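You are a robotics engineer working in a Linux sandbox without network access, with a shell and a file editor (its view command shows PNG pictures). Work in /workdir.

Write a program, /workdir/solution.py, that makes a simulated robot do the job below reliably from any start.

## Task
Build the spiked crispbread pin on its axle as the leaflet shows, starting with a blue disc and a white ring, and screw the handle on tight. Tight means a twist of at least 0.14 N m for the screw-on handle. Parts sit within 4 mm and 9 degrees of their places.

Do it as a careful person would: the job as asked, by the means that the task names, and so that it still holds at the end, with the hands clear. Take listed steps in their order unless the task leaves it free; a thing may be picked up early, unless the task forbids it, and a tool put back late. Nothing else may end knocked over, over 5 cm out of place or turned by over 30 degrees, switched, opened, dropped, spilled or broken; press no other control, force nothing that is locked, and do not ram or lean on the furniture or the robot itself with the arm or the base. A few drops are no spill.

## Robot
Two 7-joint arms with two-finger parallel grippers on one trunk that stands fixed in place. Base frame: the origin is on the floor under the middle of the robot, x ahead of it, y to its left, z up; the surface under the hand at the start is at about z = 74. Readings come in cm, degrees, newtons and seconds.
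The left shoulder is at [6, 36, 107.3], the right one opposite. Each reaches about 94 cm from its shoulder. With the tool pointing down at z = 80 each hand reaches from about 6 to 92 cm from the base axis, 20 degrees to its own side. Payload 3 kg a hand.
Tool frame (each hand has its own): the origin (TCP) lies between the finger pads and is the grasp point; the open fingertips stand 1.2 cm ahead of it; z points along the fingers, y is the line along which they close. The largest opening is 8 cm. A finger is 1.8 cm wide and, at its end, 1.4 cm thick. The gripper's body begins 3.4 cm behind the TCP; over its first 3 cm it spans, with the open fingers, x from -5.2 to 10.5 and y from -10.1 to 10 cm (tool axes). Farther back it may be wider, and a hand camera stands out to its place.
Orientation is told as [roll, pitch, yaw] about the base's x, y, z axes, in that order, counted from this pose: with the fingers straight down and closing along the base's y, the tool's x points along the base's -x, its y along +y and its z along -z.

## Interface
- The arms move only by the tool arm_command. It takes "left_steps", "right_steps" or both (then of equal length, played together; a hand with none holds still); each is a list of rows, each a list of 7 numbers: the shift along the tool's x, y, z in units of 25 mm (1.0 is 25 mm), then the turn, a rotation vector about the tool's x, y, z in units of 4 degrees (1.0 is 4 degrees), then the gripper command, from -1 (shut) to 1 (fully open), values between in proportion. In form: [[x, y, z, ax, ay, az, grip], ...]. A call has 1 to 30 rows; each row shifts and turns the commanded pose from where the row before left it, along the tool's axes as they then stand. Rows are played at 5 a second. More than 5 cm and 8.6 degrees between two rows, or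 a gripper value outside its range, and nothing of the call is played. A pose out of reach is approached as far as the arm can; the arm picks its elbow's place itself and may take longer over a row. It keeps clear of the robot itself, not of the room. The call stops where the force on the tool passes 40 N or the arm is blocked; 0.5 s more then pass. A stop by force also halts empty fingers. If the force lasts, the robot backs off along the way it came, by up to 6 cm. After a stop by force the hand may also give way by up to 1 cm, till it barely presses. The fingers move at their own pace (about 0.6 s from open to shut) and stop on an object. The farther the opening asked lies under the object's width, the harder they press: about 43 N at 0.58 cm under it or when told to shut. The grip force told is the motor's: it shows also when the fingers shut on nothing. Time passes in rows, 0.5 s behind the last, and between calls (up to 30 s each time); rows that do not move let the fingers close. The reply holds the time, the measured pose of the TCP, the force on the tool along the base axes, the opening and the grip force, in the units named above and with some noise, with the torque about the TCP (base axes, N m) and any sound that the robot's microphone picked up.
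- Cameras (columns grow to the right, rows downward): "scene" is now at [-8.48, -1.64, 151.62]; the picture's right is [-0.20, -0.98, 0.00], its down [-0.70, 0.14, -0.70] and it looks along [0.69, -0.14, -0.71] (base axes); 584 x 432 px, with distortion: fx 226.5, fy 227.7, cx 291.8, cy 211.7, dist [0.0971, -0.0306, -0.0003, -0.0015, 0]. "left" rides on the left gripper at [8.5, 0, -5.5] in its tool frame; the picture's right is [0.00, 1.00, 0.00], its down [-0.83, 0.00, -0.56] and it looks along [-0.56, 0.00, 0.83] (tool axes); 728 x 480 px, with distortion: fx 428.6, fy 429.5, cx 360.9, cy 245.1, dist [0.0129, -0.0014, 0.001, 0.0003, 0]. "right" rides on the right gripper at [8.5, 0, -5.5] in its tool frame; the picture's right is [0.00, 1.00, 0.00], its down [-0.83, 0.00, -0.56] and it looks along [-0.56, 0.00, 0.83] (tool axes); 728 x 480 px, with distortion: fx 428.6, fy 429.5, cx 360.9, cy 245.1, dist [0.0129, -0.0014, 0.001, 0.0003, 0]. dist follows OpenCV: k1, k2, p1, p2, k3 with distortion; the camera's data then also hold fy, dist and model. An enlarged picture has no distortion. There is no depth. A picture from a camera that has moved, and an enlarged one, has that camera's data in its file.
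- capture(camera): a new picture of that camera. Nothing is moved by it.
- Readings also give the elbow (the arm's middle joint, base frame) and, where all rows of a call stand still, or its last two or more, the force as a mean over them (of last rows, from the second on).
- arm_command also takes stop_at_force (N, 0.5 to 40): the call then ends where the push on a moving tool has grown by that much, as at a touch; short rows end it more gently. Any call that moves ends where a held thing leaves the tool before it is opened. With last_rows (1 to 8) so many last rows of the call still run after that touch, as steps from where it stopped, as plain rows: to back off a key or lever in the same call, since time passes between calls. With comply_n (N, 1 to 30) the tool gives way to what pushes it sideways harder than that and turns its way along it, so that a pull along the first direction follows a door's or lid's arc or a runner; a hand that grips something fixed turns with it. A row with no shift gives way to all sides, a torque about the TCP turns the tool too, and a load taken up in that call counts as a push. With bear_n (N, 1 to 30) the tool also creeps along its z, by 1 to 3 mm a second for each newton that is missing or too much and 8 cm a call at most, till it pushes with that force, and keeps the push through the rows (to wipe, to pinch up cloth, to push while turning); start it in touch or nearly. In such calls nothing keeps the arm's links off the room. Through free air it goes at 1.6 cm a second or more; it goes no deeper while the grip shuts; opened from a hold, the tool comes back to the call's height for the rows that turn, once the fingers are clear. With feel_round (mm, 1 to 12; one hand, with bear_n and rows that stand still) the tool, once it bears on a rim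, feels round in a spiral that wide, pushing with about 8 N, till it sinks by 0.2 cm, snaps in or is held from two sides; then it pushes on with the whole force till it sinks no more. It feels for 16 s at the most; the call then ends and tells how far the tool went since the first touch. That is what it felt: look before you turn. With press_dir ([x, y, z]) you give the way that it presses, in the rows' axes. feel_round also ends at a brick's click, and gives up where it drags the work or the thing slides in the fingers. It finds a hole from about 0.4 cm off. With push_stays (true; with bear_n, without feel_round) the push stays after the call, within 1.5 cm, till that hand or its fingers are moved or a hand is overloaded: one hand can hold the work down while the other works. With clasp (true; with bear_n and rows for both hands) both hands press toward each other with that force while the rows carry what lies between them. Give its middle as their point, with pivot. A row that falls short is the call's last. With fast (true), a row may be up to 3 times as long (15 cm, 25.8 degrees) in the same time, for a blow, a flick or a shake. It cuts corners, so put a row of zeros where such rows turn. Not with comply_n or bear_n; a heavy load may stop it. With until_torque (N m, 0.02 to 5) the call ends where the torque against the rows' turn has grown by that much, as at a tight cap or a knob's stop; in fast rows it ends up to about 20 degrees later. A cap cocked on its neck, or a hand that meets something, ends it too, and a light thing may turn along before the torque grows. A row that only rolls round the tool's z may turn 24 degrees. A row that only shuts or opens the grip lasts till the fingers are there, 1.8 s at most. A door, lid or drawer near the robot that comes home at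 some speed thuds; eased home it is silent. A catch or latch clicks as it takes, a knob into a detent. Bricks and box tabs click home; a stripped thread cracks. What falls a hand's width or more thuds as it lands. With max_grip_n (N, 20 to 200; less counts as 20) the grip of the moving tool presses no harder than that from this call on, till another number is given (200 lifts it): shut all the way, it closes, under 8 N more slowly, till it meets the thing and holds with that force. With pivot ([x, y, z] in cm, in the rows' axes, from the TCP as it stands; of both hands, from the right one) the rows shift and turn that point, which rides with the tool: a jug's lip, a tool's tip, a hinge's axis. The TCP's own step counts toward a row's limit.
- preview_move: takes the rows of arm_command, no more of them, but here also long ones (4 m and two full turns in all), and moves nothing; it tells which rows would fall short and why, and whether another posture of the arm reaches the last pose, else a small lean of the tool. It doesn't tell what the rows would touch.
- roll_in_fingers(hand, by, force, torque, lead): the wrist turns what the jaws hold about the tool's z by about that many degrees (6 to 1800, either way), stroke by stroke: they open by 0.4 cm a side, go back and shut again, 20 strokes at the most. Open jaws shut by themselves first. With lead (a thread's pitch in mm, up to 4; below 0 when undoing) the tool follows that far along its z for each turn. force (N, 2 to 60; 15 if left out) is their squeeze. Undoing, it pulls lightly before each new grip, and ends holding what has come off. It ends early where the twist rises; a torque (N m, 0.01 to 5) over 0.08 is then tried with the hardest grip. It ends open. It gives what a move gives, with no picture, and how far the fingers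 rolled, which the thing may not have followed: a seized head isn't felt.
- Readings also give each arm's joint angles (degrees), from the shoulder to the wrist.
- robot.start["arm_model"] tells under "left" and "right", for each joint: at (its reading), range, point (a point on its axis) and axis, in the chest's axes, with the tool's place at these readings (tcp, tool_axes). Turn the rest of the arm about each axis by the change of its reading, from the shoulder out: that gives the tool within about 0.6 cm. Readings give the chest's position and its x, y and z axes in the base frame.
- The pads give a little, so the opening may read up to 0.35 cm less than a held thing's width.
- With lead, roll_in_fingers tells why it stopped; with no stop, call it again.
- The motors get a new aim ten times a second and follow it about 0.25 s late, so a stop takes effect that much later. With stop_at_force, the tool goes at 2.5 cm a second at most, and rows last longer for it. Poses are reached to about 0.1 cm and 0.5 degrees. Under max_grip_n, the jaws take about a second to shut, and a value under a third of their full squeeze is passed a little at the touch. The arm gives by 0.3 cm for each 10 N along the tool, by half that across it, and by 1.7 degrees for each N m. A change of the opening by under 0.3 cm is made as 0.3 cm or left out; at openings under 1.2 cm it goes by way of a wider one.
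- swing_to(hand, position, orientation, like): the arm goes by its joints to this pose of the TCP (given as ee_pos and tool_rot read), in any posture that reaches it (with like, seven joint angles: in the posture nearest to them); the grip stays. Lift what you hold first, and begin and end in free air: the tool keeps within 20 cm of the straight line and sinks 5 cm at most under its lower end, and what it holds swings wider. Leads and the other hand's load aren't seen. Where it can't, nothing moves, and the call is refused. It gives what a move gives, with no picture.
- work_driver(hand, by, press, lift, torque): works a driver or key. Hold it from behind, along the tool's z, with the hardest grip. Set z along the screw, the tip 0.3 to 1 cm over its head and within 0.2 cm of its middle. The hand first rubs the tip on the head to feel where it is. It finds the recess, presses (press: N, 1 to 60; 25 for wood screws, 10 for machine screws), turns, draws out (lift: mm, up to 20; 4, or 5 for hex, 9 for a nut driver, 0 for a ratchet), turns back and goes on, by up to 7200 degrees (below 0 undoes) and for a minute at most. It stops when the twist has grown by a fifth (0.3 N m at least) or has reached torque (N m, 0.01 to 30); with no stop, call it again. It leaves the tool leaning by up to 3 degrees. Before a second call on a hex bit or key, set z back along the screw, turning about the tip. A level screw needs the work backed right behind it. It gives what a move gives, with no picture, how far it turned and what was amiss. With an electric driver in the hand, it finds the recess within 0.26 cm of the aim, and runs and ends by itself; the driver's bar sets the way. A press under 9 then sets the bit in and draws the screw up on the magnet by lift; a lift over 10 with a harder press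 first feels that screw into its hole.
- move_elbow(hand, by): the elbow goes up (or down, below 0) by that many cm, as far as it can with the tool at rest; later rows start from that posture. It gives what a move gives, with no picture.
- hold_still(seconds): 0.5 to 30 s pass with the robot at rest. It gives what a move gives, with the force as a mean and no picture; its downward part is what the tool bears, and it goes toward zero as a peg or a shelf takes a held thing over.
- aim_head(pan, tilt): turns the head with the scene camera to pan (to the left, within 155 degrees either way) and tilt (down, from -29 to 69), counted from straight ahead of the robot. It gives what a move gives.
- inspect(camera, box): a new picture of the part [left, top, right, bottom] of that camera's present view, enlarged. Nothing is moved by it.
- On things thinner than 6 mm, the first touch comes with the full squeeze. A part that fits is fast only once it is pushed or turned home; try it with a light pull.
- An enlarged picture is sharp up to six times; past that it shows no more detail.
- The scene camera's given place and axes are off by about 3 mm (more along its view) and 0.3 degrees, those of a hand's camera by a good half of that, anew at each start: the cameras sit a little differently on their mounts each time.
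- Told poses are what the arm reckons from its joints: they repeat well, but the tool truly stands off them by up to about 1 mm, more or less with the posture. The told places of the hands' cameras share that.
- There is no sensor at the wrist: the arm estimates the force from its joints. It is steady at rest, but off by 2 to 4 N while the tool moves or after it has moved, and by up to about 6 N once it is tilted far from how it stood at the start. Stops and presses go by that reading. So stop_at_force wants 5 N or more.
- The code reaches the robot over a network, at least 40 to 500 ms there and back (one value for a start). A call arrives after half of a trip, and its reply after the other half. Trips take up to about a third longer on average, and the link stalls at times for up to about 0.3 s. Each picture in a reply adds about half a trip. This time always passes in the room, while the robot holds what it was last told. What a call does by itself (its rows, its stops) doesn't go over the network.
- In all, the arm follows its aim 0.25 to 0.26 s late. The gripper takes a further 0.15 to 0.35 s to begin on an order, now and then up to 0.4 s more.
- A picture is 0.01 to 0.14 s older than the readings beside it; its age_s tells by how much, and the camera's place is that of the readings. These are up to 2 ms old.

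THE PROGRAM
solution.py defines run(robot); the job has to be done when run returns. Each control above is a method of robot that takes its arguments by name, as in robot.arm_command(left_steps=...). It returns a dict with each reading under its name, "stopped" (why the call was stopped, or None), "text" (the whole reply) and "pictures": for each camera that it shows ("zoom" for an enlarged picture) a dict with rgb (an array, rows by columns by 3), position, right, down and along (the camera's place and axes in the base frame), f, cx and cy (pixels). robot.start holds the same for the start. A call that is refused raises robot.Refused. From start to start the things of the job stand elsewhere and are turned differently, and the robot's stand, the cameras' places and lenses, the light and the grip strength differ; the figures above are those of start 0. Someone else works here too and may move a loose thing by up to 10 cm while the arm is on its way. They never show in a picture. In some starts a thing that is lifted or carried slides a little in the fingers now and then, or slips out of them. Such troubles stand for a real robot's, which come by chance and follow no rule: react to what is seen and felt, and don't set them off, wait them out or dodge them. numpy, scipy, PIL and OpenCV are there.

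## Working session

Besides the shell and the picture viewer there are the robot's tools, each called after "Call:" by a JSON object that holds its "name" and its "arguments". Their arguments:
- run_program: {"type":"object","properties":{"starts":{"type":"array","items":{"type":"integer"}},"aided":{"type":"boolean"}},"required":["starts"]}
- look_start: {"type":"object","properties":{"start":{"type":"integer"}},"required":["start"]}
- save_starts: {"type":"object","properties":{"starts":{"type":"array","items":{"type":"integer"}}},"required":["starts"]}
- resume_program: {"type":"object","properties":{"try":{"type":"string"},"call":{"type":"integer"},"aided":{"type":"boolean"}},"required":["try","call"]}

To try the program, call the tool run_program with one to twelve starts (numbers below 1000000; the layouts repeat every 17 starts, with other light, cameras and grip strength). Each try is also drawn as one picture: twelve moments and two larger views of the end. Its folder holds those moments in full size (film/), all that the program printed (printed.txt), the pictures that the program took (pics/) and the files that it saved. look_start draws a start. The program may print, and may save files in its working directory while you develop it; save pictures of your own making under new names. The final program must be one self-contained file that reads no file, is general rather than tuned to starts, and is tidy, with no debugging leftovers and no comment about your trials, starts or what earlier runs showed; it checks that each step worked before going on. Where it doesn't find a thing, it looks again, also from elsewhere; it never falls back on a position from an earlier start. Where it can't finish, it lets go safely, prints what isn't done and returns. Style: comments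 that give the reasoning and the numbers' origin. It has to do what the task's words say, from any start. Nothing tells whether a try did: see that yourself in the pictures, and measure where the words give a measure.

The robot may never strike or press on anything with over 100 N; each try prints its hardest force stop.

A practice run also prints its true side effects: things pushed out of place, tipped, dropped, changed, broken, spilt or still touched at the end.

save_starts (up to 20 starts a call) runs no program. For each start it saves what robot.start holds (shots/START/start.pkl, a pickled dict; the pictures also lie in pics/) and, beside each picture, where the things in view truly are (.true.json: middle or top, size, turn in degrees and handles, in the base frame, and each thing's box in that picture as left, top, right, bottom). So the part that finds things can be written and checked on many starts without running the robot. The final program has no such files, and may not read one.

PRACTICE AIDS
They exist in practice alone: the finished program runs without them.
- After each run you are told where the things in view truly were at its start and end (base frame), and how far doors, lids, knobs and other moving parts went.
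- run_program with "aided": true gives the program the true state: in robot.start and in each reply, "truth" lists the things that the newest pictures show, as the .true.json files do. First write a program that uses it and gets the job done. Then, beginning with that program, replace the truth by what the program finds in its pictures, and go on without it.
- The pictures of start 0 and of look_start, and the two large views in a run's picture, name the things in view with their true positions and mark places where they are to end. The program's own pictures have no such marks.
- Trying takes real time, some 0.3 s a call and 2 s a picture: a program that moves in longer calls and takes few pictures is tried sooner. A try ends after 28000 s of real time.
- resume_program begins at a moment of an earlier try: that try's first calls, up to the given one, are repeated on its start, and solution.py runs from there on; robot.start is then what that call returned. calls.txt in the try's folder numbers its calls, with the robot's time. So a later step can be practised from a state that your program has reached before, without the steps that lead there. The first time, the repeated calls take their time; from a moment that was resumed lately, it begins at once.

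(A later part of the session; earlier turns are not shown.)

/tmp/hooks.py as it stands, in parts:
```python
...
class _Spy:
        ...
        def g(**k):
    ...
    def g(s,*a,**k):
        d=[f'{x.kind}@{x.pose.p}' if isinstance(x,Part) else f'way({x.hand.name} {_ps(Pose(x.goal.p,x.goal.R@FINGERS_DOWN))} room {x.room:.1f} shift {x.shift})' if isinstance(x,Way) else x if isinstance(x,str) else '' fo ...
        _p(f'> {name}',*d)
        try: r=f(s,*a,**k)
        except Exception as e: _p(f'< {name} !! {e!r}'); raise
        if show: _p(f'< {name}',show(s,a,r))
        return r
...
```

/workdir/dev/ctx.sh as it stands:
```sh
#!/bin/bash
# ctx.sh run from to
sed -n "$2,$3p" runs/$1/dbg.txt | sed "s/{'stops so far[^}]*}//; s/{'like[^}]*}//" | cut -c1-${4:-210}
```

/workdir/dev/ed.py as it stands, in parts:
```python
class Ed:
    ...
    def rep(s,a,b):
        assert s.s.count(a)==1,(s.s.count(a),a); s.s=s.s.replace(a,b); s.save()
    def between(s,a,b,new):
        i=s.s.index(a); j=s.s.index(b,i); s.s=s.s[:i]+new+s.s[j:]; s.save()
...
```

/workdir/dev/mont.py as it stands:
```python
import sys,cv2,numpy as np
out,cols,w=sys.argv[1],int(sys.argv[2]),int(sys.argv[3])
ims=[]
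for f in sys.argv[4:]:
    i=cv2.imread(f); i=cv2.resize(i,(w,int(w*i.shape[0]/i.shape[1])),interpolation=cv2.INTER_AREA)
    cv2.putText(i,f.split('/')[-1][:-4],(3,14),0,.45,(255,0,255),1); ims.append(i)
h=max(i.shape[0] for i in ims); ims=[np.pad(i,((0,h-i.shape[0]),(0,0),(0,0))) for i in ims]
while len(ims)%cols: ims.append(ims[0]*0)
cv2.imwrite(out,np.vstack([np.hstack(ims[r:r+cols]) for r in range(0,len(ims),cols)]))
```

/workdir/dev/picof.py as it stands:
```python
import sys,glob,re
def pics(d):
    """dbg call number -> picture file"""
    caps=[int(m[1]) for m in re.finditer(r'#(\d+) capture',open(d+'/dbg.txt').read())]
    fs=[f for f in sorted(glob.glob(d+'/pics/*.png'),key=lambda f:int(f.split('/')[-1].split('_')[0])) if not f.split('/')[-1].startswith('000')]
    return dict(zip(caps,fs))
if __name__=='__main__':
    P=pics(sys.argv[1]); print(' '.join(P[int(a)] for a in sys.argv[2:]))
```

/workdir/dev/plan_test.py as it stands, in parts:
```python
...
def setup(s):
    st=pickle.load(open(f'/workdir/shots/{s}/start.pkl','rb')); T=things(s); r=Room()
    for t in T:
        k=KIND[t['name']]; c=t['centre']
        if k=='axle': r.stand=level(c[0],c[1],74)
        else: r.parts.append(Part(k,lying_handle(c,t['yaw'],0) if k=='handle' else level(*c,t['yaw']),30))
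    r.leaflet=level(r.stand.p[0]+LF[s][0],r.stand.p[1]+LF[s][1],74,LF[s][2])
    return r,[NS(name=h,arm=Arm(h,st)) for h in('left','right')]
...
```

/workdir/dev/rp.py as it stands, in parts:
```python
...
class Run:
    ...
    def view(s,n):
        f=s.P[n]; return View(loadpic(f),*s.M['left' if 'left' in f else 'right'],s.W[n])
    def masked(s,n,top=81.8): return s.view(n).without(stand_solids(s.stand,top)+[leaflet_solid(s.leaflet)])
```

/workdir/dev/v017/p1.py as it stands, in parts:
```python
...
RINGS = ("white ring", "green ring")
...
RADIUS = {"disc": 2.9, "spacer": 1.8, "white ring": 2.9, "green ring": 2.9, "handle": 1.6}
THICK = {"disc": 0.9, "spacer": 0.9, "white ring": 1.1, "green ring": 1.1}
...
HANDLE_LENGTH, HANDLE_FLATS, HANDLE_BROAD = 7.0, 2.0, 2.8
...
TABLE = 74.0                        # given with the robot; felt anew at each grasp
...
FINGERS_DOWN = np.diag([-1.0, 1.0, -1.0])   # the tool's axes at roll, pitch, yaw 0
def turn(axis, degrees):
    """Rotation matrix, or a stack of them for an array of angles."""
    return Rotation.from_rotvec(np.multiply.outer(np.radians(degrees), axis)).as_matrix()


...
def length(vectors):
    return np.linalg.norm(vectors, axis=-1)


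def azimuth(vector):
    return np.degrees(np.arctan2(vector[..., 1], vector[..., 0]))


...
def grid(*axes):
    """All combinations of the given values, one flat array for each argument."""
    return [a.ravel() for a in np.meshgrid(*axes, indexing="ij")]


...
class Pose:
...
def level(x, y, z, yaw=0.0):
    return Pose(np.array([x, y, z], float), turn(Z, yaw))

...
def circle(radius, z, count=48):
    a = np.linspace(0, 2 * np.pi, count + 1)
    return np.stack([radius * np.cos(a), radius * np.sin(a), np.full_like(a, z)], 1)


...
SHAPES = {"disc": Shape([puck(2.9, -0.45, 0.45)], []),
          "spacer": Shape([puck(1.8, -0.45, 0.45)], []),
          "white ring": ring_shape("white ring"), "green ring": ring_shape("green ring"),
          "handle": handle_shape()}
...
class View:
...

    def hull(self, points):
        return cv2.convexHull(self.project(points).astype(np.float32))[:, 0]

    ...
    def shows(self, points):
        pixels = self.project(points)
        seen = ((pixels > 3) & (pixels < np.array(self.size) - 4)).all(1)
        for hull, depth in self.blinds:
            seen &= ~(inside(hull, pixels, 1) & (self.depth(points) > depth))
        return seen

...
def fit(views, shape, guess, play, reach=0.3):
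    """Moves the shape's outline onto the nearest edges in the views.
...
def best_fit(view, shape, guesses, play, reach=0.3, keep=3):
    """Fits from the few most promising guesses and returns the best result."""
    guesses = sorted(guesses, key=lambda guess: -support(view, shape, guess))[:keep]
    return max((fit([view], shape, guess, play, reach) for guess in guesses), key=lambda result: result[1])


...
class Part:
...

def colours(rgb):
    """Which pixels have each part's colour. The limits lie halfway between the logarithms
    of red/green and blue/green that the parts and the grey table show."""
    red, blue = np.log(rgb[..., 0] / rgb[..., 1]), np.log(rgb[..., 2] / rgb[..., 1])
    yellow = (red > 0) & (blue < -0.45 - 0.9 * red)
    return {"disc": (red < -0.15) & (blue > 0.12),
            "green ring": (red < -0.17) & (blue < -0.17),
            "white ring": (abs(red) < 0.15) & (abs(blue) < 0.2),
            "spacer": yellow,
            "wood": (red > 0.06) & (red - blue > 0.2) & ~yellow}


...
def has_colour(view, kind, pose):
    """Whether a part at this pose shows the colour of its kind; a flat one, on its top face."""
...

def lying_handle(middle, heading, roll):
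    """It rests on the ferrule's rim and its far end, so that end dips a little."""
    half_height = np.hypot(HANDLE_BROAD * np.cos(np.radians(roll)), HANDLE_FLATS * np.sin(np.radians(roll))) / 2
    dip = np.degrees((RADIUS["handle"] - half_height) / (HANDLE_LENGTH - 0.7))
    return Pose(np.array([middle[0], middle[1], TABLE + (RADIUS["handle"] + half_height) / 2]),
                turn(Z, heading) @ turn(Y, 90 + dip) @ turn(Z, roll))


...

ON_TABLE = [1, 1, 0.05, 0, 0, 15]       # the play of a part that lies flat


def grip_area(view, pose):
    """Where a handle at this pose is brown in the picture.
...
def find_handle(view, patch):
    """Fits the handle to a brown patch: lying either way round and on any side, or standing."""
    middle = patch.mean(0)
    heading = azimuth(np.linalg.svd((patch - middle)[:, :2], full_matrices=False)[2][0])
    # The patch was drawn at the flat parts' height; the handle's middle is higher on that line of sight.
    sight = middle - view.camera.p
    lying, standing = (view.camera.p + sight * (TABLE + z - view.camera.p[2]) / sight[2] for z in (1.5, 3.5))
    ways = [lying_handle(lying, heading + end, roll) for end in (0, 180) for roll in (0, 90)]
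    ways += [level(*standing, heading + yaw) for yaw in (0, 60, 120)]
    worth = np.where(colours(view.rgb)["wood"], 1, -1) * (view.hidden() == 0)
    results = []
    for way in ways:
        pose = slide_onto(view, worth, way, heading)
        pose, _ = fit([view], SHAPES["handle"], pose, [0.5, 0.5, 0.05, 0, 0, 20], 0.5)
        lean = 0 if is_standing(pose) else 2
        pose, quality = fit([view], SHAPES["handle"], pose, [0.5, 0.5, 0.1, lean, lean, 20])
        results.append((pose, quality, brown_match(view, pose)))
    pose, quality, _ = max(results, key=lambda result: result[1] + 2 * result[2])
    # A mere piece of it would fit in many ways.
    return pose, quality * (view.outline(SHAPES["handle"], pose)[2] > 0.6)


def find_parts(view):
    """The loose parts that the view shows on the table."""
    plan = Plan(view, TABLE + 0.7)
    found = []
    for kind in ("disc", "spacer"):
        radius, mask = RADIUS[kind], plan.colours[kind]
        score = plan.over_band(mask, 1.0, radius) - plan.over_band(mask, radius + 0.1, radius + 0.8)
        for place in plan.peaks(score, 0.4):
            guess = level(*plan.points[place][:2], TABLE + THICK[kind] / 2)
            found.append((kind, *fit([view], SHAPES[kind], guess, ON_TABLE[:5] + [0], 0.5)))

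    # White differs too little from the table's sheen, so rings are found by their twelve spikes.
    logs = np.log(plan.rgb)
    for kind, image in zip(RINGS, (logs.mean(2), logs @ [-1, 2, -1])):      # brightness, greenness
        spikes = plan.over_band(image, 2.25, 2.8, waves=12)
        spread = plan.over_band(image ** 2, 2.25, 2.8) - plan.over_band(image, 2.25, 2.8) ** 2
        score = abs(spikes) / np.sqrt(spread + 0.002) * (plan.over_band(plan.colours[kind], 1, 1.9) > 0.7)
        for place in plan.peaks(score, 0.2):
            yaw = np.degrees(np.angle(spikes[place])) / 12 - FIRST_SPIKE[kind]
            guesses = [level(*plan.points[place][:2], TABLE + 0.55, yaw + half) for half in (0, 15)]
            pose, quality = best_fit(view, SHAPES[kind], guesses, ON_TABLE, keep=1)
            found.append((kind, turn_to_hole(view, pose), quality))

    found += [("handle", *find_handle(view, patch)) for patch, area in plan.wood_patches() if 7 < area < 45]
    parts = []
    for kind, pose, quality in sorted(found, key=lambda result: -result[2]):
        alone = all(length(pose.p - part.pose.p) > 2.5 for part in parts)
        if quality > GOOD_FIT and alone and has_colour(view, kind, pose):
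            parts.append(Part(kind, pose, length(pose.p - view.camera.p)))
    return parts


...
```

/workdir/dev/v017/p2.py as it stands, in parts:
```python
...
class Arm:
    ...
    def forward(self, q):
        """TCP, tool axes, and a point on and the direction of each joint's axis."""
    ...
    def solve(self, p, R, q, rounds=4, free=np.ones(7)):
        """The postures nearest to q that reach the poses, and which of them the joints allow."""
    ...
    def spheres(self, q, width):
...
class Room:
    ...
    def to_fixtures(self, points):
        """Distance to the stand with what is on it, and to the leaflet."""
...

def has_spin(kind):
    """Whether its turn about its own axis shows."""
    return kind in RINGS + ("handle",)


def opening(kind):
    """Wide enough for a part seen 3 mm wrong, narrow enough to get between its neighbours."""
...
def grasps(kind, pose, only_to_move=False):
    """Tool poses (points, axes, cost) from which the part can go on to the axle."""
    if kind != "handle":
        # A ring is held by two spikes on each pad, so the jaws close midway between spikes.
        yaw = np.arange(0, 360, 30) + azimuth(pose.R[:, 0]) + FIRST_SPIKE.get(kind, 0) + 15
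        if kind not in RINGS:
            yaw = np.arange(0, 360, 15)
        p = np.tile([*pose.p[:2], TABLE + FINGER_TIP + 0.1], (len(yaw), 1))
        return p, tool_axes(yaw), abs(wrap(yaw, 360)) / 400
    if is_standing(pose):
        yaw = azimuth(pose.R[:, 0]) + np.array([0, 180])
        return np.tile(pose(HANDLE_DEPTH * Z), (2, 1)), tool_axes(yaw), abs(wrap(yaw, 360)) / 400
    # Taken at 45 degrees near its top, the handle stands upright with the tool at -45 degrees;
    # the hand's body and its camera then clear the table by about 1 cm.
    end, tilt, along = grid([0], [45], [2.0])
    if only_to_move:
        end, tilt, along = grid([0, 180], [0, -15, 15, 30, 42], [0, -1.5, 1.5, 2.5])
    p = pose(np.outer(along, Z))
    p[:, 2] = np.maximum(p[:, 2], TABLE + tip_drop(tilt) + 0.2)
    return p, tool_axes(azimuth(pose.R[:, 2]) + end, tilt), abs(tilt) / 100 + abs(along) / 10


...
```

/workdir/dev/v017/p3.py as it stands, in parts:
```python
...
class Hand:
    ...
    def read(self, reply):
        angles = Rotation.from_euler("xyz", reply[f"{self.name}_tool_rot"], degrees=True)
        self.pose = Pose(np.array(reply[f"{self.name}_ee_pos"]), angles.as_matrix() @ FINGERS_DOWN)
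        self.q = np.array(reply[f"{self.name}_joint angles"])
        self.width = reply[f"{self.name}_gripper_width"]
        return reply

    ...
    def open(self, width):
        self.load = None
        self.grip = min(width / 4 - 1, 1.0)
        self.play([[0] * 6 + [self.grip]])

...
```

View /tmp/m.png

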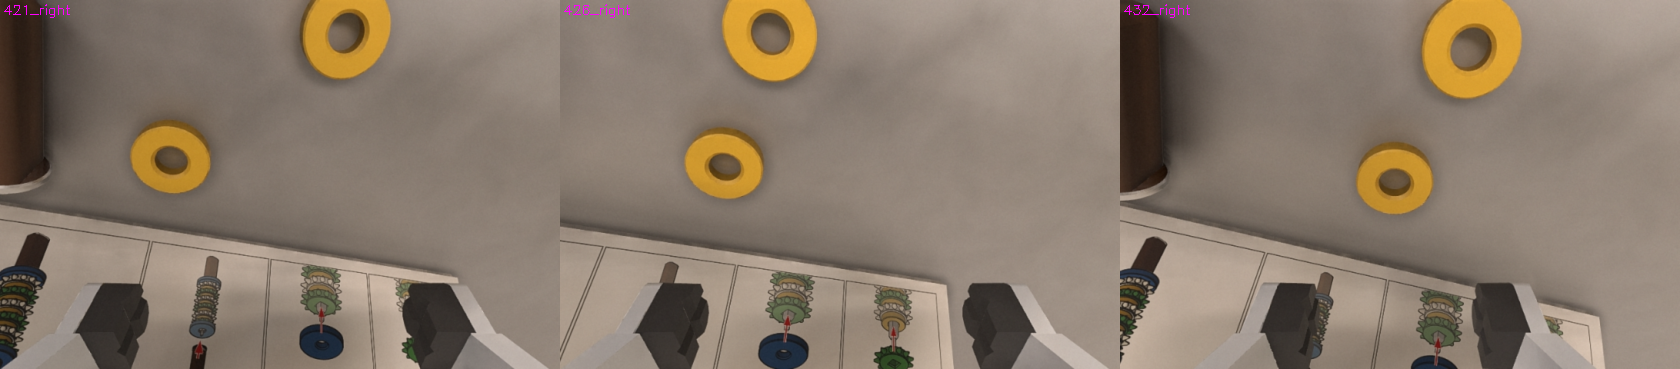

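```bash
cd /workdir; grep "< survey" runs/018_start2/dbg.txt | cut -c1-200; cat dev/plan_test.py | head -30; python - <<'E'
exec(open('/workdir/dev/plan_test.py').read().split("if __name__")[0])
room,hs=setup(2); arm=[h for h in hs if h.name=='right'][0].arm
print(room.stand.p, room.leaflet.p)
for q in ([26,64,1,64,8,52,7],[30,68,0,56,6,55,12],[31,69,0,54,6,56,13]):
    q=np.array([q],float); c,r=arm.spheres(q,8); g=room.to_fixtures(c[0])-r; o=np.argsort(g)[:4]
    tcp,ax,pts,ln=arm.forward(q)
    print('tcp',tcp[0],[(int(i),c[0,i].round(1).tolist(),round(g[i],1)) for i in o]); print('  elbow',pts[0,3],'wrist',pts[0,5],'tip in forearm frame', )
    wrist=pts[0,5]; inward=ln[0,5]; back=ln[0,4]*np.sign(ln[0,4]@(pts[0,3]-wrist)); d=room.stand.p+22*Z-wrist; print('  ',d@inward,d@back,d@np.cross(inward,back))
E
```

```text
< survey stand [56.9  -5.22 74.  ] [0.  0.  0.1] leaflet [79.4  -5.52 74.  ] [ 0.   0.  -4.5] parts 14 mounts [array([ 8.  ,  0.03, -5.06]), array([ 8.45,  0.08, -5.31])]
exec(open('/workdir/dev/ds.py').read()); exec(open('/workdir/dev/p2.py').read())
from types import SimpleNamespace as NS
LF={0:(24.1,2,-3),1:(23.3,-5,-2),2:(22.5,-.3,-4.5),3:(21.4,7,1),4:(22.8,6.3,-3),5:(24.4,-4,2),6:(24.4,-5,2.5),7:(23.5,3,-2),8:(24.1,-2.4,-2),9:(20.4,2,-5.5),10:(21.1,-2,-.5),11:(22.1,8,-3),12:(23.9,-10.3,2.5),13:(22.8,1.6,6.5),14:(24.9,0,-1),15:(22.7,-1.3,-2.5),16:(24.2,9.7,0)}
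def setup(s):
    st=pickle.load(open(f'/workdir/shots/{s}/start.pkl','rb')); T=things(s); r=Room()
    for t in T:
        k=KIND[t['name']]; c=t['centre']
        if k=='axle': r.stand=level(c[0],c[1],74)
        else: r.parts.append(Part(k,lying_handle(c,t['yaw'],0) if k=='handle' else level(*c,t['yaw']),30))
    r.leaflet=level(r.stand.p[0]+LF[s][0],r.stand.p[1]+LF[s][1],74,LF[s][2])
    return r,[NS(name=h,arm=Arm(h,st)) for h in('left','right')]
def desc(w):
    if not w: return 'NONE'
    e=Rotation.from_matrix(w.goal.R@FINGERS_DOWN).as_euler('xyz',degrees=True)
    return f'{w.hand.name[0]} room {w.room:.1f} m {w.merit:.1f} rpy {np.round(e)} q3 {w.entry[2]:.0f}'+(f' shift {w.shift[:2]}' if w.shift is not None else '')
if __name__=='__main__':
  for s in map(int,sys.argv[1:]):
    r,H=setup(s); full=copy.copy(r); full.stack_top=94.7
    B=[h for h in H if length((r.stand.p-h.arm.shoulder)[:2])<76]
    print(s,len(r.parts),[h.name for h in B])
    for rnd in range(3):
      left=[]
      for p in sorted(r.parts,key=lambda p:p.pose.p[0]):
        w=find_way(full,B,*grasps(p.kind,p.pose),opening(p.kind),p)
        if w and w.room>1.2: continue
        t=time.time(); out=f'  {p.kind} {(p.pose.p-r.stand.p)[:2]} '
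        w=find_way(r,H,*grasps(p.kind,p.pose,True),opening(p.kind),p)
        if w and w.room>1.2:
            sp=free_spots(r,p); po=[Pose(np.r_[x[:2],p.pose.p[2]],turn(Z,a)@p.pose.R) for x in sp for a in range(0,360,45)]; e=ease_of_grasp(full,B,p.kind,po,p)
            out+='carry '+desc(w)+f' to {po[e.argmax()].p[:2]} {e.max():.1f}'; p.pose=po[e.argmax()]
[57. -5. 74.] [79.5 -5.3 74. ]
tcp [73.35 -0.27 76.  ] [(2, [64.2, -0.8, 97.3], np.float64(2.5)), (1, [65.3, -3.6, 96.9], np.float64(2.5)), (33, [77.3, 0.0, 81.8], np.float64(2.7)), (15, [75.7, -8.9, 80.5], np.float64(2.9))]
  elbow [ 34.71 -21.83 113.72] wrist [66.23 -5.87 96.58] tip in forearm frame
   4.082585340227729 5.802156943395115 -5.998488800437304
tcp [72.95  4.09 76.35] [(1, [64.5, 0.6, 97.1], np.float64(3.4)), (33, [76.8, 4.5, 82.2], np.float64(3.7)), (0, [66.1, -2.5, 96.7], np.float64(3.7)), (35, [64.2, 1.2, 82.8], np.float64(3.9))]
  elbow [ 34.04 -19.8  111.47] wrist [65.61 -1.59 96.84] tip in forearm frame
   0.7361451737341637 7.126061881629198 -5.924919059793168
tcp [72.49  5.44 76.42] [(0, [65.7, -1.3, 96.8], np.float64(3.8)), (1, [64.1, 1.8, 97.1], np.float64(3.9)), (33, [76.3, 5.9, 82.3], np.float64(4.3)), (35, [63.8, 2.6, 82.8], np.float64(4.4))]
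  elbow [ 33.82 -19.28 110.9 ] wrist [65.27 -0.39 96.91] tip in forearm frame
   -0.31016932339586745 7.441606405842113 -5.9160493387960775
```

```bash
cd /workdir; cat > dev/tipgap.py <<'E'
exec(open('/workdir/dev/plan_test.py').read().split("if __name__")[0]); import re
out=[]
for d in sorted(glob.glob('/workdir/runs/01[3-9]_*')+glob.glob('/workdir/runs/02*')):
    try: txt=open(d+'/dbg.txt').read()
    except OSError: continue
    room,hs=setup(int(d.split('start')[1])%17); A={h.name[0]:h.arm for h in hs}
    for m in re.finditer(r'#(\d+) t\S+ arm_c (\w) n\d+ \[(.*?)\] \[(.*?)\] F \[(.*?)\].* q \[(.*?)\](.*)',txt):
        p,e,F,q=(np.array(m[i].split(','),float) for i in(3,4,5,6)); arm=A[m[2]]
        if p[2]>90 or p[0]<room.stand.p[0]: continue
        R=Rotation.from_euler('xyz',e,degrees=True).as_matrix()@FINGERS_DOWN
        q,_=arm.solve(p[None],R[None],q[None]); tcp,ax,pts,ln=arm.forward(q)
        w=pts[0,5]; i=-arm.side*ln[0,5]; b=ln[0,4]*np.sign(ln[0,4]@(pts[0,3]-w)); v=room.stand.p+22*Z-w
        a,bk,dn=v@i,v@b,abs(v@np.cross(i,b))
        if 2<bk<24 and -9<a<14 and dn<8: out.append((round(dn,1),round(a,1),round(bk,1),d[-12:],m[1],'40 N' in m[7],round(length(F),1)))
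for o in sorted(out,key=lambda o:np.hypot(o[0],max(0,-o[1],o[1]-9)))[:30]: print(*o)
E
python dev/tipgap.py
```

```text
4.2 2.5 7.0 016_start100 36 False 4.1
4.3 2.4 7.3 /015_start15 35 False 2.0
4.3 2.3 7.1 /015_start15 37 False 2.3
4.3 2.3 7.1 /015_start15 41 False 4.2
4.3 2.5 7.1 016_start100 35 False 2.9
4.3 2.4 7.0 016_start100 37 False 3.8
4.4 4.0 7.6 /014_start22 742 False 2.4
4.4 4.0 7.4 /014_start22 743 False 1.4
4.4 4.0 7.5 /014_start22 745 False 2.0
4.4 2.4 7.3 /015_start15 36 False 3.8
4.4 2.5 7.3 /015_start15 38 False 2.7
4.4 2.4 7.1 /015_start15 40 False 1.5
4.4 3.8 7.6 016_start107 19 False 2.4
4.4 3.8 7.5 016_start107 20 False 2.1
4.4 3.7 7.6 016_start107 22 False 1.7
4.4 3.9 7.7 s/018_start5 19 False 2.9
4.4 3.7 7.5 s/018_start5 22 False 1.8
4.5 4.0 7.6 /014_start22 746 False 2.6
4.5 4.0 7.6 /014_start22 747 False 2.9
4.5 3.9 7.7 s/018_start5 20 False 2.9
4.5 3.8 7.6 s/018_start5 23 False 2.1
4.6 -0.3 7.1 s/018_start2 390 False 1.7
4.7 -0.1 7.0 s/018_start2 389 False 1.6
4.7 -0.1 7.1 s/018_start2 396 False 1.7
4.7 -0.2 7.3 s/018_start2 388 False 1.8
4.7 -0.3 7.0 s/018_start2 393 False 3.3
4.8 -0.1 7.2 s/018_start2 391 False 1.8
4.8 -0.1 7.4 s/018_start2 394 False 2.8
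4.8 -0.2 7.1 s/018_start2 395 False 3.1
5.0 1.6 7.1 s/018_start2 188 False 2.2
```

```bash
cd /workdir; for a in "018_start8 564 571" "018_start8 645 659" "018_start12 278 300" "018_start12 522 529"; do set -- $a; dev/ctx.sh $1 $2 $3 120 | grep -v "swing\|arm_c"; echo; done; grep -n "^> pick\|^> drag" runs/018_start8/dbg.txt | cut -c1-55 | sed -n 10,30p
```

```text
  #502 capture left
> pick green ring@[70.11 17.51 74.55] way(left [70.11 17.51 75.3 ] [ 0.   0.  17.3] room 3.0 shift None)
  #505 capture left
< pick !! Trouble('the green ring is no longer where it was seen')
< add !! Trouble('the green ring is no longer where it was seen')

  #577 capture left
  #580 capture left
> pick green ring@[78.91 36.37 74.55] way(left [78.91 36.37 75.3 ] [ 0.  0. -3.] room 3.0 shift None)
  #583 capture left
  #587 capture left
    fit[pick] [78.93 36.42 74.48] [ 0.   0.  -2.8] moved [-0.    0.03 -0.  ] q 0.06
< pick !! Trouble("the green ring isn't between the fingers")
< add !! Trouble("the green ring isn't between the fingers")

> pick spacer@[ 49.74 -38.43  74.44] way(right [ 49.74 -38.43  75.3 ] [0. 0. 0.] room 3.0 shift None)
  #207 capture right
  #211 capture right
    fit[pick] [ 49.81 -38.32  74.36] [0. 0. 0.] moved [-0.    0.02 -0.  ] q 0.08
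< pick !! Trouble("the spacer isn't between the fingers")
< add !! Trouble("the spacer isn't between the fingers")
> recover
  #214 capture right
> add spacer
> pick spacer@[ 49.81 -38.35  74.38] way(right [ 49.81 -38.35  75.3 ] [  0.   0. -30.] room 3.0 shift None)
  #217 capture right
< pick !! Trouble('the spacer is no longer where it was seen')
< add !! Trouble('the spacer is no longer where it was seen')

> drag white ring@[ 32.53 -28.17  74.55] way(right [ 32.45 -34.11  76.78] [-7. 50. -0.] room 3.0 shift [3.5  6.06 0.  ])
  #383 capture right
< drag !! Trouble('the white ring is no longer where it was seen')
> recover

737:> pick green ring@[79.79 44.92 74.55] way(left [79.
845:> drag green ring@[79.35 -3.75 74.55] way(right [74
896:> pick green ring@[66.78 15.94 74.54] way(left [66.
970:> pick green ring@[69.5  36.   74.54] way(left [69.
1056:> pick spacer@[ 75.85 -17.97  74.45] way(right [ 7
1120:> pick white ring@[ 62.24 -15.04  74.55] way(right
1197:> drag white ring@[64.16 -9.29 74.54] way(right [ 
1248:> pick white ring@[ 61.85 -11.73  74.55] way(right
1324:> pick white ring@[ 40.06 -20.48  74.55] way(right
1391:> pick spacer@[81.14 25.39 74.4 ] way(left [81.14 
1459:> pick green ring@[71.27 17.86 74.55] way(left [71
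1525:> pick spacer@[74.1  21.84 74.36] way(left [74.1  
1601:> pick spacer@[69.45 12.43 74.4 ] way(left [69.45 
1667:> pick white ring@[ 62.11 -10.37  74.54] way(right
1732:> pick spacer@[70.31  7.05 74.38] way(left [70.31 
1799:> pick green ring@[ 79.81 -10.12  74.57] way(right
```

```bash
cd /workdir; python dev/mont.py /tmp/m.png 3 560 $(python dev/picof.py runs/018_start8 505 587) $(python dev/picof.py runs/018_start12 211 214 217 383); dev/ctx.sh 018_start12 515 545 150
```

```text
  #372 capture left
  #373 t843.1 arm_c l n3 [32.68, -18.94, 78.36] [-6.6, -0.2, 165.1] F [-1.0, 1.4, 2.3] T -0.01 w 7.97 0.1 q [62, 38, 3, 108, -9, 40, -123]   
  #374 t846.7 arm_c l n14 [32.75, -18.89, 76.92] [-6.8, 0.2, 164.5] F [-0.5, -0.5, 1.6] T 0.13 w 7.97 0.1 q [62, 40, 3, 108, -10, 38, -123] {'stop_at_
  #375 t848.8 arm_c l n6 [33.78, -22.77, 76.89] [-6.4, 0.1, 164.7] F [-1.9, 2.3, 10.5] T -0.16 w 7.9 0.0 q [62, 45, 4, 98, -10, 43, -123] {'bear_n': 8
  #376 t850.5 arm_c l n4 [33.78, -22.78, 83.45] [-7.1, 0.2, 164.7] F [-1.9, 0.2, -0.8] T -0.16 w 7.97 0.1 q [61, 38, 5, 99, -10, 49, -123]   
  #377 capture left
  #378 t853.3 arm_c l n3 [32.72, -18.84, 83.9] [-6.9, 0.0, 165.2] F [-0.2, -1.6, -0.1] T -0.02 w 7.97 0.0 q [60, 32, 5, 109, -10, 45, -123]   
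> drag white ring@[ 32.53 -28.17  74.55] way(right [ 32.45 -34.11  76.78] [-7. 50. -0.] room 3.0 shift [3.5  6.06 0.  ])
  #379 t863.9 arm_c l n9 [32.74, -18.96, 104.94] [-7.1, -0.1, 165.1] F [-1.7, 1.7, 1.1] T -0.17 w 7.97 0.1 q [59, 15, 7, 101, -7, 70, -126]   
  #380 t867.6 swing l n0 [41.95, 45.06, 108.0] [-0.1, 0.0, 0.2] F [-1.1, -1.5, -0.5] T -0.02 w 7.97 0.0 q [-13, -32, -1, 148, -1, 64, -13]   
  #381 t869.7 swing r n0 [32.45, -34.06, 104.98] [-7.4, 50.0, -0.2] F [-1.4, 2.2, -0.3] T 0.29 w 8.0 0.0 q [5, -14, 1, 138, -2, 106, 3]   
  #382 t872.9 arm_c r n11 [32.45, -34.09, 83.72] [-6.6, 50.0, 0.2] F [-3.4, 1.9, 0.4] T 0.2 w 8.0 0.1 q [5, 13, 1, 146, -3, 72, 4]   
  #383 capture right
< drag !! Trouble('the white ring is no longer where it was seen')
> recover
  #384 t876.9 arm_c r n9 [32.52, -34.13, 105.05] [-6.5, 49.7, 0.3] F [-2.8, 2.3, -0.4] T 0.18 w 8.0 0.0 q [5, -14, 1, 138, -2, 106, 3]   
  #385 t878.0 arm_c r n1 [32.51, -34.13, 105.05] [-6.6, 49.9, 0.3] F [-2.8, 2.2, 0.0] T 0.18 w 8.0 0.0 q [5, -14, 1, 138, -2, 106, 3]   
  #386 capture right
> drag white ring@[ 32.31 -28.21  74.54] way(right [ 32.9  -24.49  76.88] [ 7. 42.  0.] room 3.0 shift [3.5  6.06 0.  ])
  #387 t889.1 swing r n0 [32.89, -24.4, 104.96] [6.9, 42.2, 0.2] F [-2.6, 1.7, 1.3] T 0.32 w 8.0 0.0 q [14, -18, -2, 141, 15, 97, 12]   
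  #388 t892.2 arm_c r n11 [32.97, -24.49, 83.9] [7.1, 42.1, -0.2] F [-2.4, 2.5, 0.3] T 0.26 w 8.0 0.2 q [15, 9, -1, 149, 18, 64, 2]   
  #389 capture right
  #390 t895.1 arm_c r n3 [32.93, -24.53, 78.37] [7.1, 41.7, -0.2] F [-2.6, 1.5, 0.3] T 0.18 w 8.0 0.0 q [14, 18, 0, 148, 20, 55, 0]   
  #391 t898.3 arm_c r n14 [32.88, -24.51, 77.07] [7.0, 41.7, 0.3] F [-2.7, 0.7, 2.0] T 0.15 w 8.0 0.1 q [15, 21, 0, 147, 21, 54, -1] {'stop_at_force':
  #392 t901.4 arm_c r n11 [36.43, -18.48, 76.96] [5.8, 42.0, -0.7] F [-5.0, -0.8, 9.8] T 0.02 w 8.0 0.0 q [18, 26, 4, 137, 22, 57, 5] {'bear_n': 8, 'p
  #393 t903.2 arm_c r n4 [36.34, -18.58, 83.77] [6.5, 41.9, -0.3] F [-2.8, 1.4, -0.3] T 0.03 w 8.0 0.1 q [17, 14, 3, 140, 21, 65, 8]   
  #394 capture right
  #395 t906.1 arm_c r n4 [32.95, -24.49, 83.9] [7.3, 41.9, 0.2] F [-1.4, 1.2, -0.4] T 0.16 w 8.0 0.1 q [14, 8, 0, 149, 18, 63, 2]   
> pick white ring@[ 28.04 -19.1   74.54] way(left [ 28.04 -19.1   75.3 ] [ 0.   0.  10.6] room 3.0 shift None)
  #396 t910.7 arm_c r n9 [32.88, -24.53, 104.97] [7.2, 41.9, 0.1] F [-2.8, 1.8, -0.2] T 0.22 w 8.0 0.1 q [12, -18, 0, 141, 15, 97, 11]   
  #397 t912.5 swing r n0 [41.96, -45.03, 107.98] [0.3, 0.0, 0.1] F [-1.6, 1.7, -0.3] T -0.11 w 8.0 0.1 q [-13, -32, -1, 148, 0, 64, -14]   
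```

View /tmp/m.png

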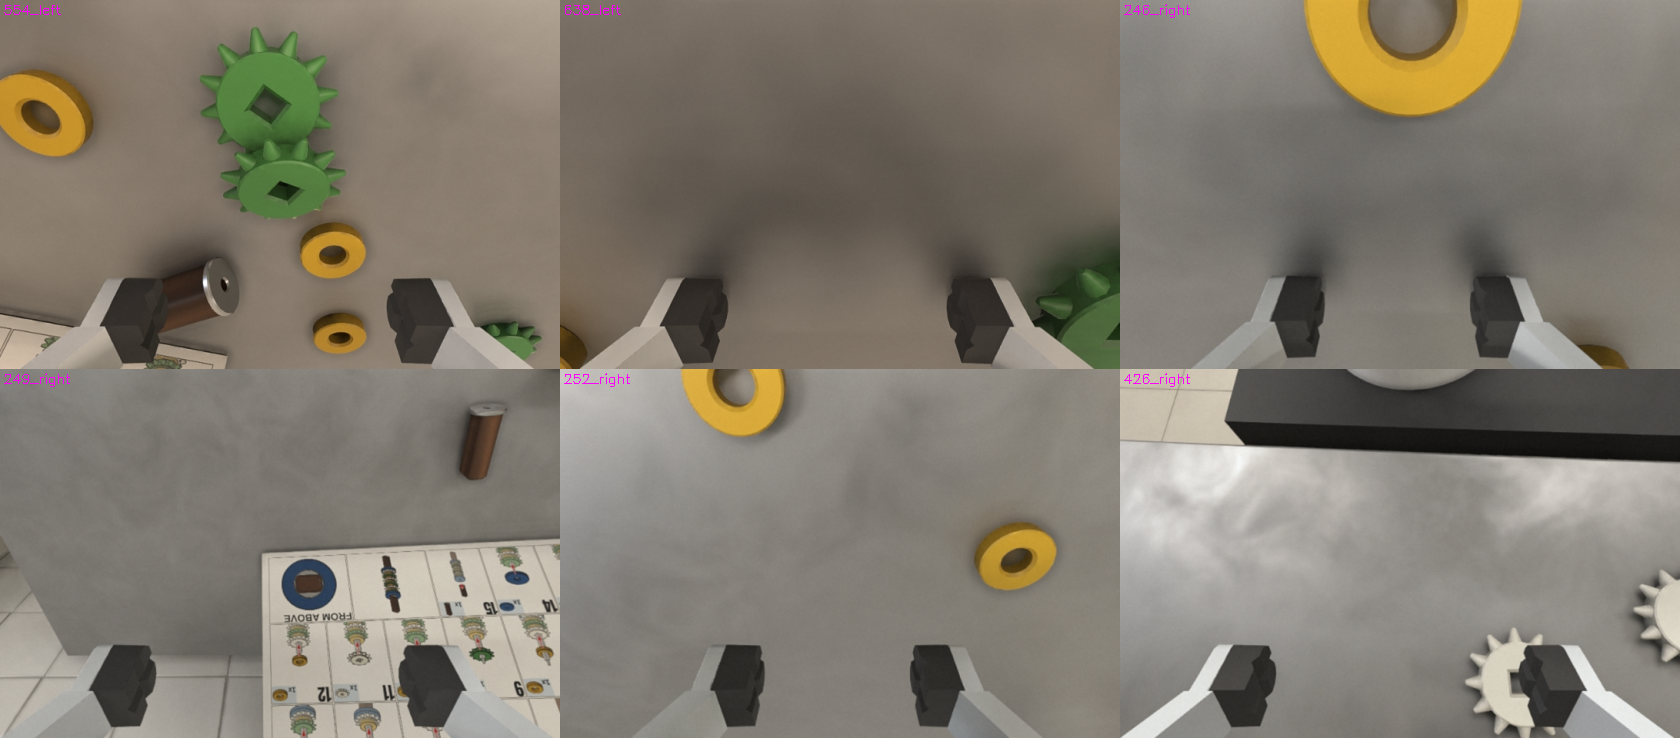

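```bash
cd /workdir
python - <<'E'
import sys; sys.path.insert(0,'dev')
from ed import Ed
e=Ed('p2.py')
e.rep('''    # the hand's body and its camera then clear the table by about 1 cm.
    end, tilt, along = grid([0], [45], [2.0])
''','''    # the hand's body and its camera then clear the table by about 1 cm. On its broad side it
    # dips by 7 degrees instead of 2, and the two poses share the difference.
    dip = np.degrees(-pose.R[2, 2])
    end, tilt, along = grid([0], [44 + np.clip(dip, 2, 7) / 2], [2.0])
''')
e=Ed('p1.py')
e.rep('''def lying_handle(''','''def fit_leaning(view, kind, flat, quality):
    """A part that has fallen may lean on a neighbour, at 10 to 30 degrees. Returns such a pose
    where it explains the picture much better than the flat one, else that one."""
    if quality > 0.75 or not has_colour(view, kind, flat):
        return flat, quality
    sight = flat.p - view.camera.p
    middle = flat.p + sight / sight[2] * RADIUS[kind] * np.sin(np.radians(20))
    guesses = [Pose(middle, turn(axis, 20) @ flat.R) for axis in circle(1, 0, 8)[:-1]]
    pose, other = best_fit(view, SHAPES[kind], guesses, [0.5, 0.5, 0.2, 8, 8, 15 * (kind in RINGS)], 0.5)
    leans = pose.R[2, 2] < np.cos(np.radians(9)) and other > max(quality + 0.2, 0.7)
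    return (pose, other) if leans else (flat, quality)


def lying_handle(''')
e.rep('''            found.append((kind, *fit([view], SHAPES[kind], guess, ON_TABLE[:5] + [0], 0.5)))
''','''            flat = fit([view], SHAPES[kind], guess, ON_TABLE[:5] + [0], 0.5)
            found.append((kind, *fit_leaning(view, kind, *flat)))
''')
e.rep('''            pose, quality = best_fit(view, SHAPES[kind], guesses, ON_TABLE, keep=1)
''','''            pose, quality = fit_leaning(view, kind, *best_fit(view, SHAPES[kind], guesses, ON_TABLE, keep=1))
''')
E
cat > /tmp/t1.py <<'E'
exec(open('/workdir/dev/rp.py').read())
r=Run('/workdir/runs/018_start8'); f0=fit_leaning
def fit_leaning(view,kind,flat,q):
    o=f0(view,kind,flat,q)
    if length(flat.p[:2]-[70.2,17.6])<2.5: print('   ',kind,flat.p,round(q,2),'->',o[0].p,round(np.degrees(np.arccos(o[0].R[2,2]))),round(o[1],2))
    return o
for n in sorted(r.P):
    if 455<n<660:
        try: v=r.masked(n,86)
        except Exception as x: continue
        if v.shows(np.array([[70.2,17.6,75.]])).all() and 'scene' not in r.P[n]:
            print(n,round(length(v.camera.p-[70,17,75])),[ (p.pose.p.round(1).tolist()) for p in find_parts(v) if length(p.pose.p[:2]-[70.2,17.6])<5])
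E
OMP_NUM_THREADS=1 python /tmp/t1.py; grep -n "DROP green" runs/018_start8/dbg.txt | cut -c1-20; sed -n 500,503p runs/018_start8/dbg.txt | cut -c1-60
```

```text
    green ring [70.03 17.75 74.55] 0.7 -> [69.92 17.54 75.41] 18 0.94
456 42 [[69.9, 17.5, 75.4], [66.8, 15.9, 74.5]]
466 52 [[66.7, 15.8, 74.6]]
469 46 [[66.7, 15.9, 74.5]]
482 43 [[66.8, 15.9, 74.5]]
492 52 [[66.7, 15.9, 74.6]]
495 46 [[66.7, 15.9, 74.5]]
499 56 [[66.7, 16.0, 74.6]]
    green ring [70.14 17.51 74.55] 0.74 -> [69.98 17.73 75.34] 18 0.96
502 44 [[70.0, 17.7, 75.3], [66.8, 16.0, 74.5]]
505 15 [[66.8, 15.9, 74.5]]
    green ring [70.14 17.58 74.55] 0.7 -> [70.02 17.6  75.29] 19 0.98
508 36 [[70.0, 17.6, 75.3], [66.8, 15.9, 74.5]]
514 43 [[66.8, 15.9, 74.5]]
525 56 [[66.7, 16.0, 74.6]]
    green ring [70.08 17.58 74.55] 0.62 -> [69.96 17.68 75.37] 17 0.96
528 44 [[70.0, 17.7, 75.4], [66.8, 15.9, 74.6]]
531 51 [[66.7, 15.9, 74.5]]
    green ring [70.01 17.69 74.55] 0.69 -> [69.91 17.53 75.43] 18 0.94
534 42 [[69.9, 17.5, 75.4], [66.8, 15.9, 74.5]]
544 52 [[66.7, 15.9, 74.5]]
547 46 [[66.7, 15.9, 74.6]]
560 43 [[66.8, 15.9, 74.5]]
570 52 [[66.7, 15.8, 74.5]]
573 46 [[66.7, 15.9, 74.6]]
    green ring [70.01 17.53 74.55] 0.75 -> [70.01 17.53 74.55] 0 0.75
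580 44 [[66.8, 16.0, 74.5], [70.0, 17.5, 74.6]]
596 43 [[66.8, 15.9, 74.5]]
607 56 [[66.8, 15.9, 74.5]]
    green ring [70.1  17.49 74.55] 0.76 -> [70.1  17.49 74.55] 0 0.76
610 44 [[66.8, 16.0, 74.5], [70.1, 17.5, 74.6]]
613 51 [[66.8, 15.9, 74.5]]
    green ring [70.01 17.66 74.55] 0.69 -> [69.93 17.52 75.38] 19 0.95
616 42 [[69.9, 17.5, 75.4], [66.8, 15.9, 74.5]]
626 52 [[66.7, 15.9, 74.5]]
629 46 [[66.7, 15.9, 74.5]]
642 43 [[66.8, 15.9, 74.5]]
652 52 [[66.7, 15.9, 74.5]]
655 46 [[66.7, 15.9, 74.5]]
659 56 [[66.8, 15.9, 74.5]]
476:DROP green ring 
755:DROP green ring 
913:DROP green ring 
  #437 t795.0 arm_c r n1 [42.0, -44.99, 107.97] [0.0, -0.1, 
  #438 t797.1 swing l n0 [41.97, 45.06, 108.0] [-0.2, 0.0, 0
  #439 t798.8 swing r n0 [44.05, -24.98, 108.0] [-0.1, 28.0,
  #440 capture right
```

```bash
cd /workdir; python - <<'E'
import sys; sys.path.insert(0,'dev')
from ed import Ed
e=Ed('p1.py')
e.between('def fit_leaning(','def lying_handle(','''def or_leaning(view, kind, pose, quality):
    """A part that has fallen may lean on a neighbour, at 10 to 30 degrees. Returns such a fit
    where it explains the picture much better than the given one, else the given one."""
    if quality > 0.8 or not has_colour(view, kind, pose):
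        return pose, quality
    height = TABLE + THICK[kind] / 2 + RADIUS[kind] * np.sin(np.radians(20))
    middle, spin = view.at_height(pose.p, height), turn(Z, azimuth(pose.R[:, 0]))
    guesses = [Pose(middle, turn(axis, 20) @ spin) for axis in circle(1, 0, 8)[:-1]]
    other, better = best_fit(view, SHAPES[kind], guesses, [0.5, 0.5, 0.2, 8, 8, 15 * has_spin(kind)], 0.5)
    leans = other.R[2, 2] < np.cos(np.radians(9)) and better > max(quality + 0.15, 0.7)
    return (other, better) if leans else (pose, quality)


''')
e.rep('''    def hull(self, points):
''','''    def at_height(self, point, z):
        """Where the line of sight to the point passes this height."""
        sight = point - self.camera.p
        return self.camera.p + sight * (z - self.camera.p[2]) / sight[2]

    def hull(self, points):
''')
e.rep('''    sight = middle - view.camera.p
    lying, standing = (view.camera.p + sight * (TABLE + z - view.camera.p[2]) / sight[2] for z in (1.5, 3.5))
''','''    lying, standing = (view.at_height(middle, TABLE + z) for z in (RADIUS["handle"], HANDLE_LENGTH / 2))
'''.replace('RADIUS["handle"]','1.5'))
e.rep('''ON_TABLE = [1, 1, 0.05, 0, 0, 15]       # the play of a part that lies flat


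''','')
e.rep('''def or_leaning(''','''def on_table(kind):
    """The play of a part that lies flat."""
    return [1, 1, 0.05, 0, 0, 15 * has_spin(kind)]


def or_leaning(''')
e.rep('''            flat = fit([view], SHAPES[kind], guess, ON_TABLE[:5] + [0], 0.5)
            found.append((kind, *fit_leaning(view, kind, *flat)))
''','''            found.append((kind, *or_leaning(view, kind, *fit([view], SHAPES[kind], guess, on_table(kind), 0.5))))
''')
e.rep("fit_leaning(view, kind, *best_fit(view, SHAPES[kind], guesses, ON_TABLE, keep=1))","or_leaning(view, kind, *best_fit(view, SHAPES[kind], guesses, on_table(kind), keep=1))")
e.rep('''def find_parts(view):
    """The loose parts that the view shows on the table."""
''','''def find_parts(view, known=()):
    """The loose parts that the view shows on the table."""
''')
e.rep('''    found += [("handle", *find_handle''','''    # These searches miss some parts that lean or are half hidden: known ones are tried where they lay.
    for part in known:
        kind, pose = part.kind, part.pose
        if kind != "handle" and all(length(pose.p - other.p) > 1 for _, other, _ in found):
            found.append((kind, *or_leaning(view, kind, *fit([view], SHAPES[kind], pose, on_table(kind)))))

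    found += [("handle", *find_handle''')
e.rep('''def colours(rgb):''','''def has_spin(kind):
    """Whether its turn about its own axis shows."""
    return kind in RINGS + ("handle",)


def colours(rgb):''')
e=Ed('p2.py')
e.rep('''def has_spin(kind):
    """Whether its turn about its own axis shows."""
    return kind in RINGS + ("handle",)


''','')
e.rep("find_parts(view):","find_parts(view, self.parts):")
E
cat > /tmp/t1.py <<'E'
exec(open('/workdir/dev/rp.py').read())
r=Run('/workdir/runs/018_start8')
for K in (level(70.1,17.5,74.55,17.3+15),None):
  known=[Part('green ring',K,40)] if K else []
  for n in [456,466,469,482,492,502,505,508,514,580,610]:
    v=r.masked(n,86); t=time.time()
    F=[p for p in find_parts(v,known) if length(p.pose.p[:2]-[70.2,17.6])<2]
    print(n,round(length(v.camera.p-[70,17,75])),[(p.pose.p.round(1).tolist(),round(np.degrees(np.arccos(p.pose.R[2,2]))),round(azimuth(p.pose.R[:,0])%90)) for p in F],round(time.time()-t,1))
    if F and not K: known=F
E
OMP_NUM_THREADS=1 python /tmp/t1.py
```

```text
456 42 [([69.9, 17.5, 75.4], 18, 73)] 2.2
466 52 [([69.7, 17.0, 75.5], 22, 24)] 4.4
469 46 [([69.9, 17.4, 75.4], 18, 46)] 1.9
482 43 [([70.2, 17.5, 74.6], 0, 29)] 0.8
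492 52 [([69.3, 17.1, 75.6], 22, 36)] 4.8
502 44 [([70.0, 17.7, 75.4], 18, 75)] 0.8
505 15 [] 0.5
508 36 [([70.0, 17.6, 75.3], 19, 74)] 0.9
514 43 [] 0.8
580 44 [([70.0, 17.7, 75.3], 18, 75)] 0.8
610 44 [([70.0, 17.7, 75.3], 19, 74)] 0.8
456 42 [([69.9, 17.5, 75.4], 18, 73)] 2.4
466 52 [([69.8, 17.4, 75.4], 18, 73)] 4.4
469 46 [([69.9, 17.5, 75.4], 18, 73)] 2.1
482 43 [([69.9, 17.6, 75.4], 18, 74)] 0.6
492 52 [([69.8, 17.4, 75.4], 18, 73)] 4.6
502 44 [([70.0, 17.7, 75.4], 18, 75)] 0.8
505 15 [([69.9, 17.6, 75.3], 18, 76)] 0.3
508 36 [([70.0, 17.6, 75.3], 19, 74)] 0.9
514 43 [([70.0, 17.6, 75.3], 19, 74)] 0.6
580 44 [([70.0, 17.7, 75.3], 18, 75)] 0.8
610 44 [([70.0, 17.7, 75.3], 19, 74)] 0.8
```

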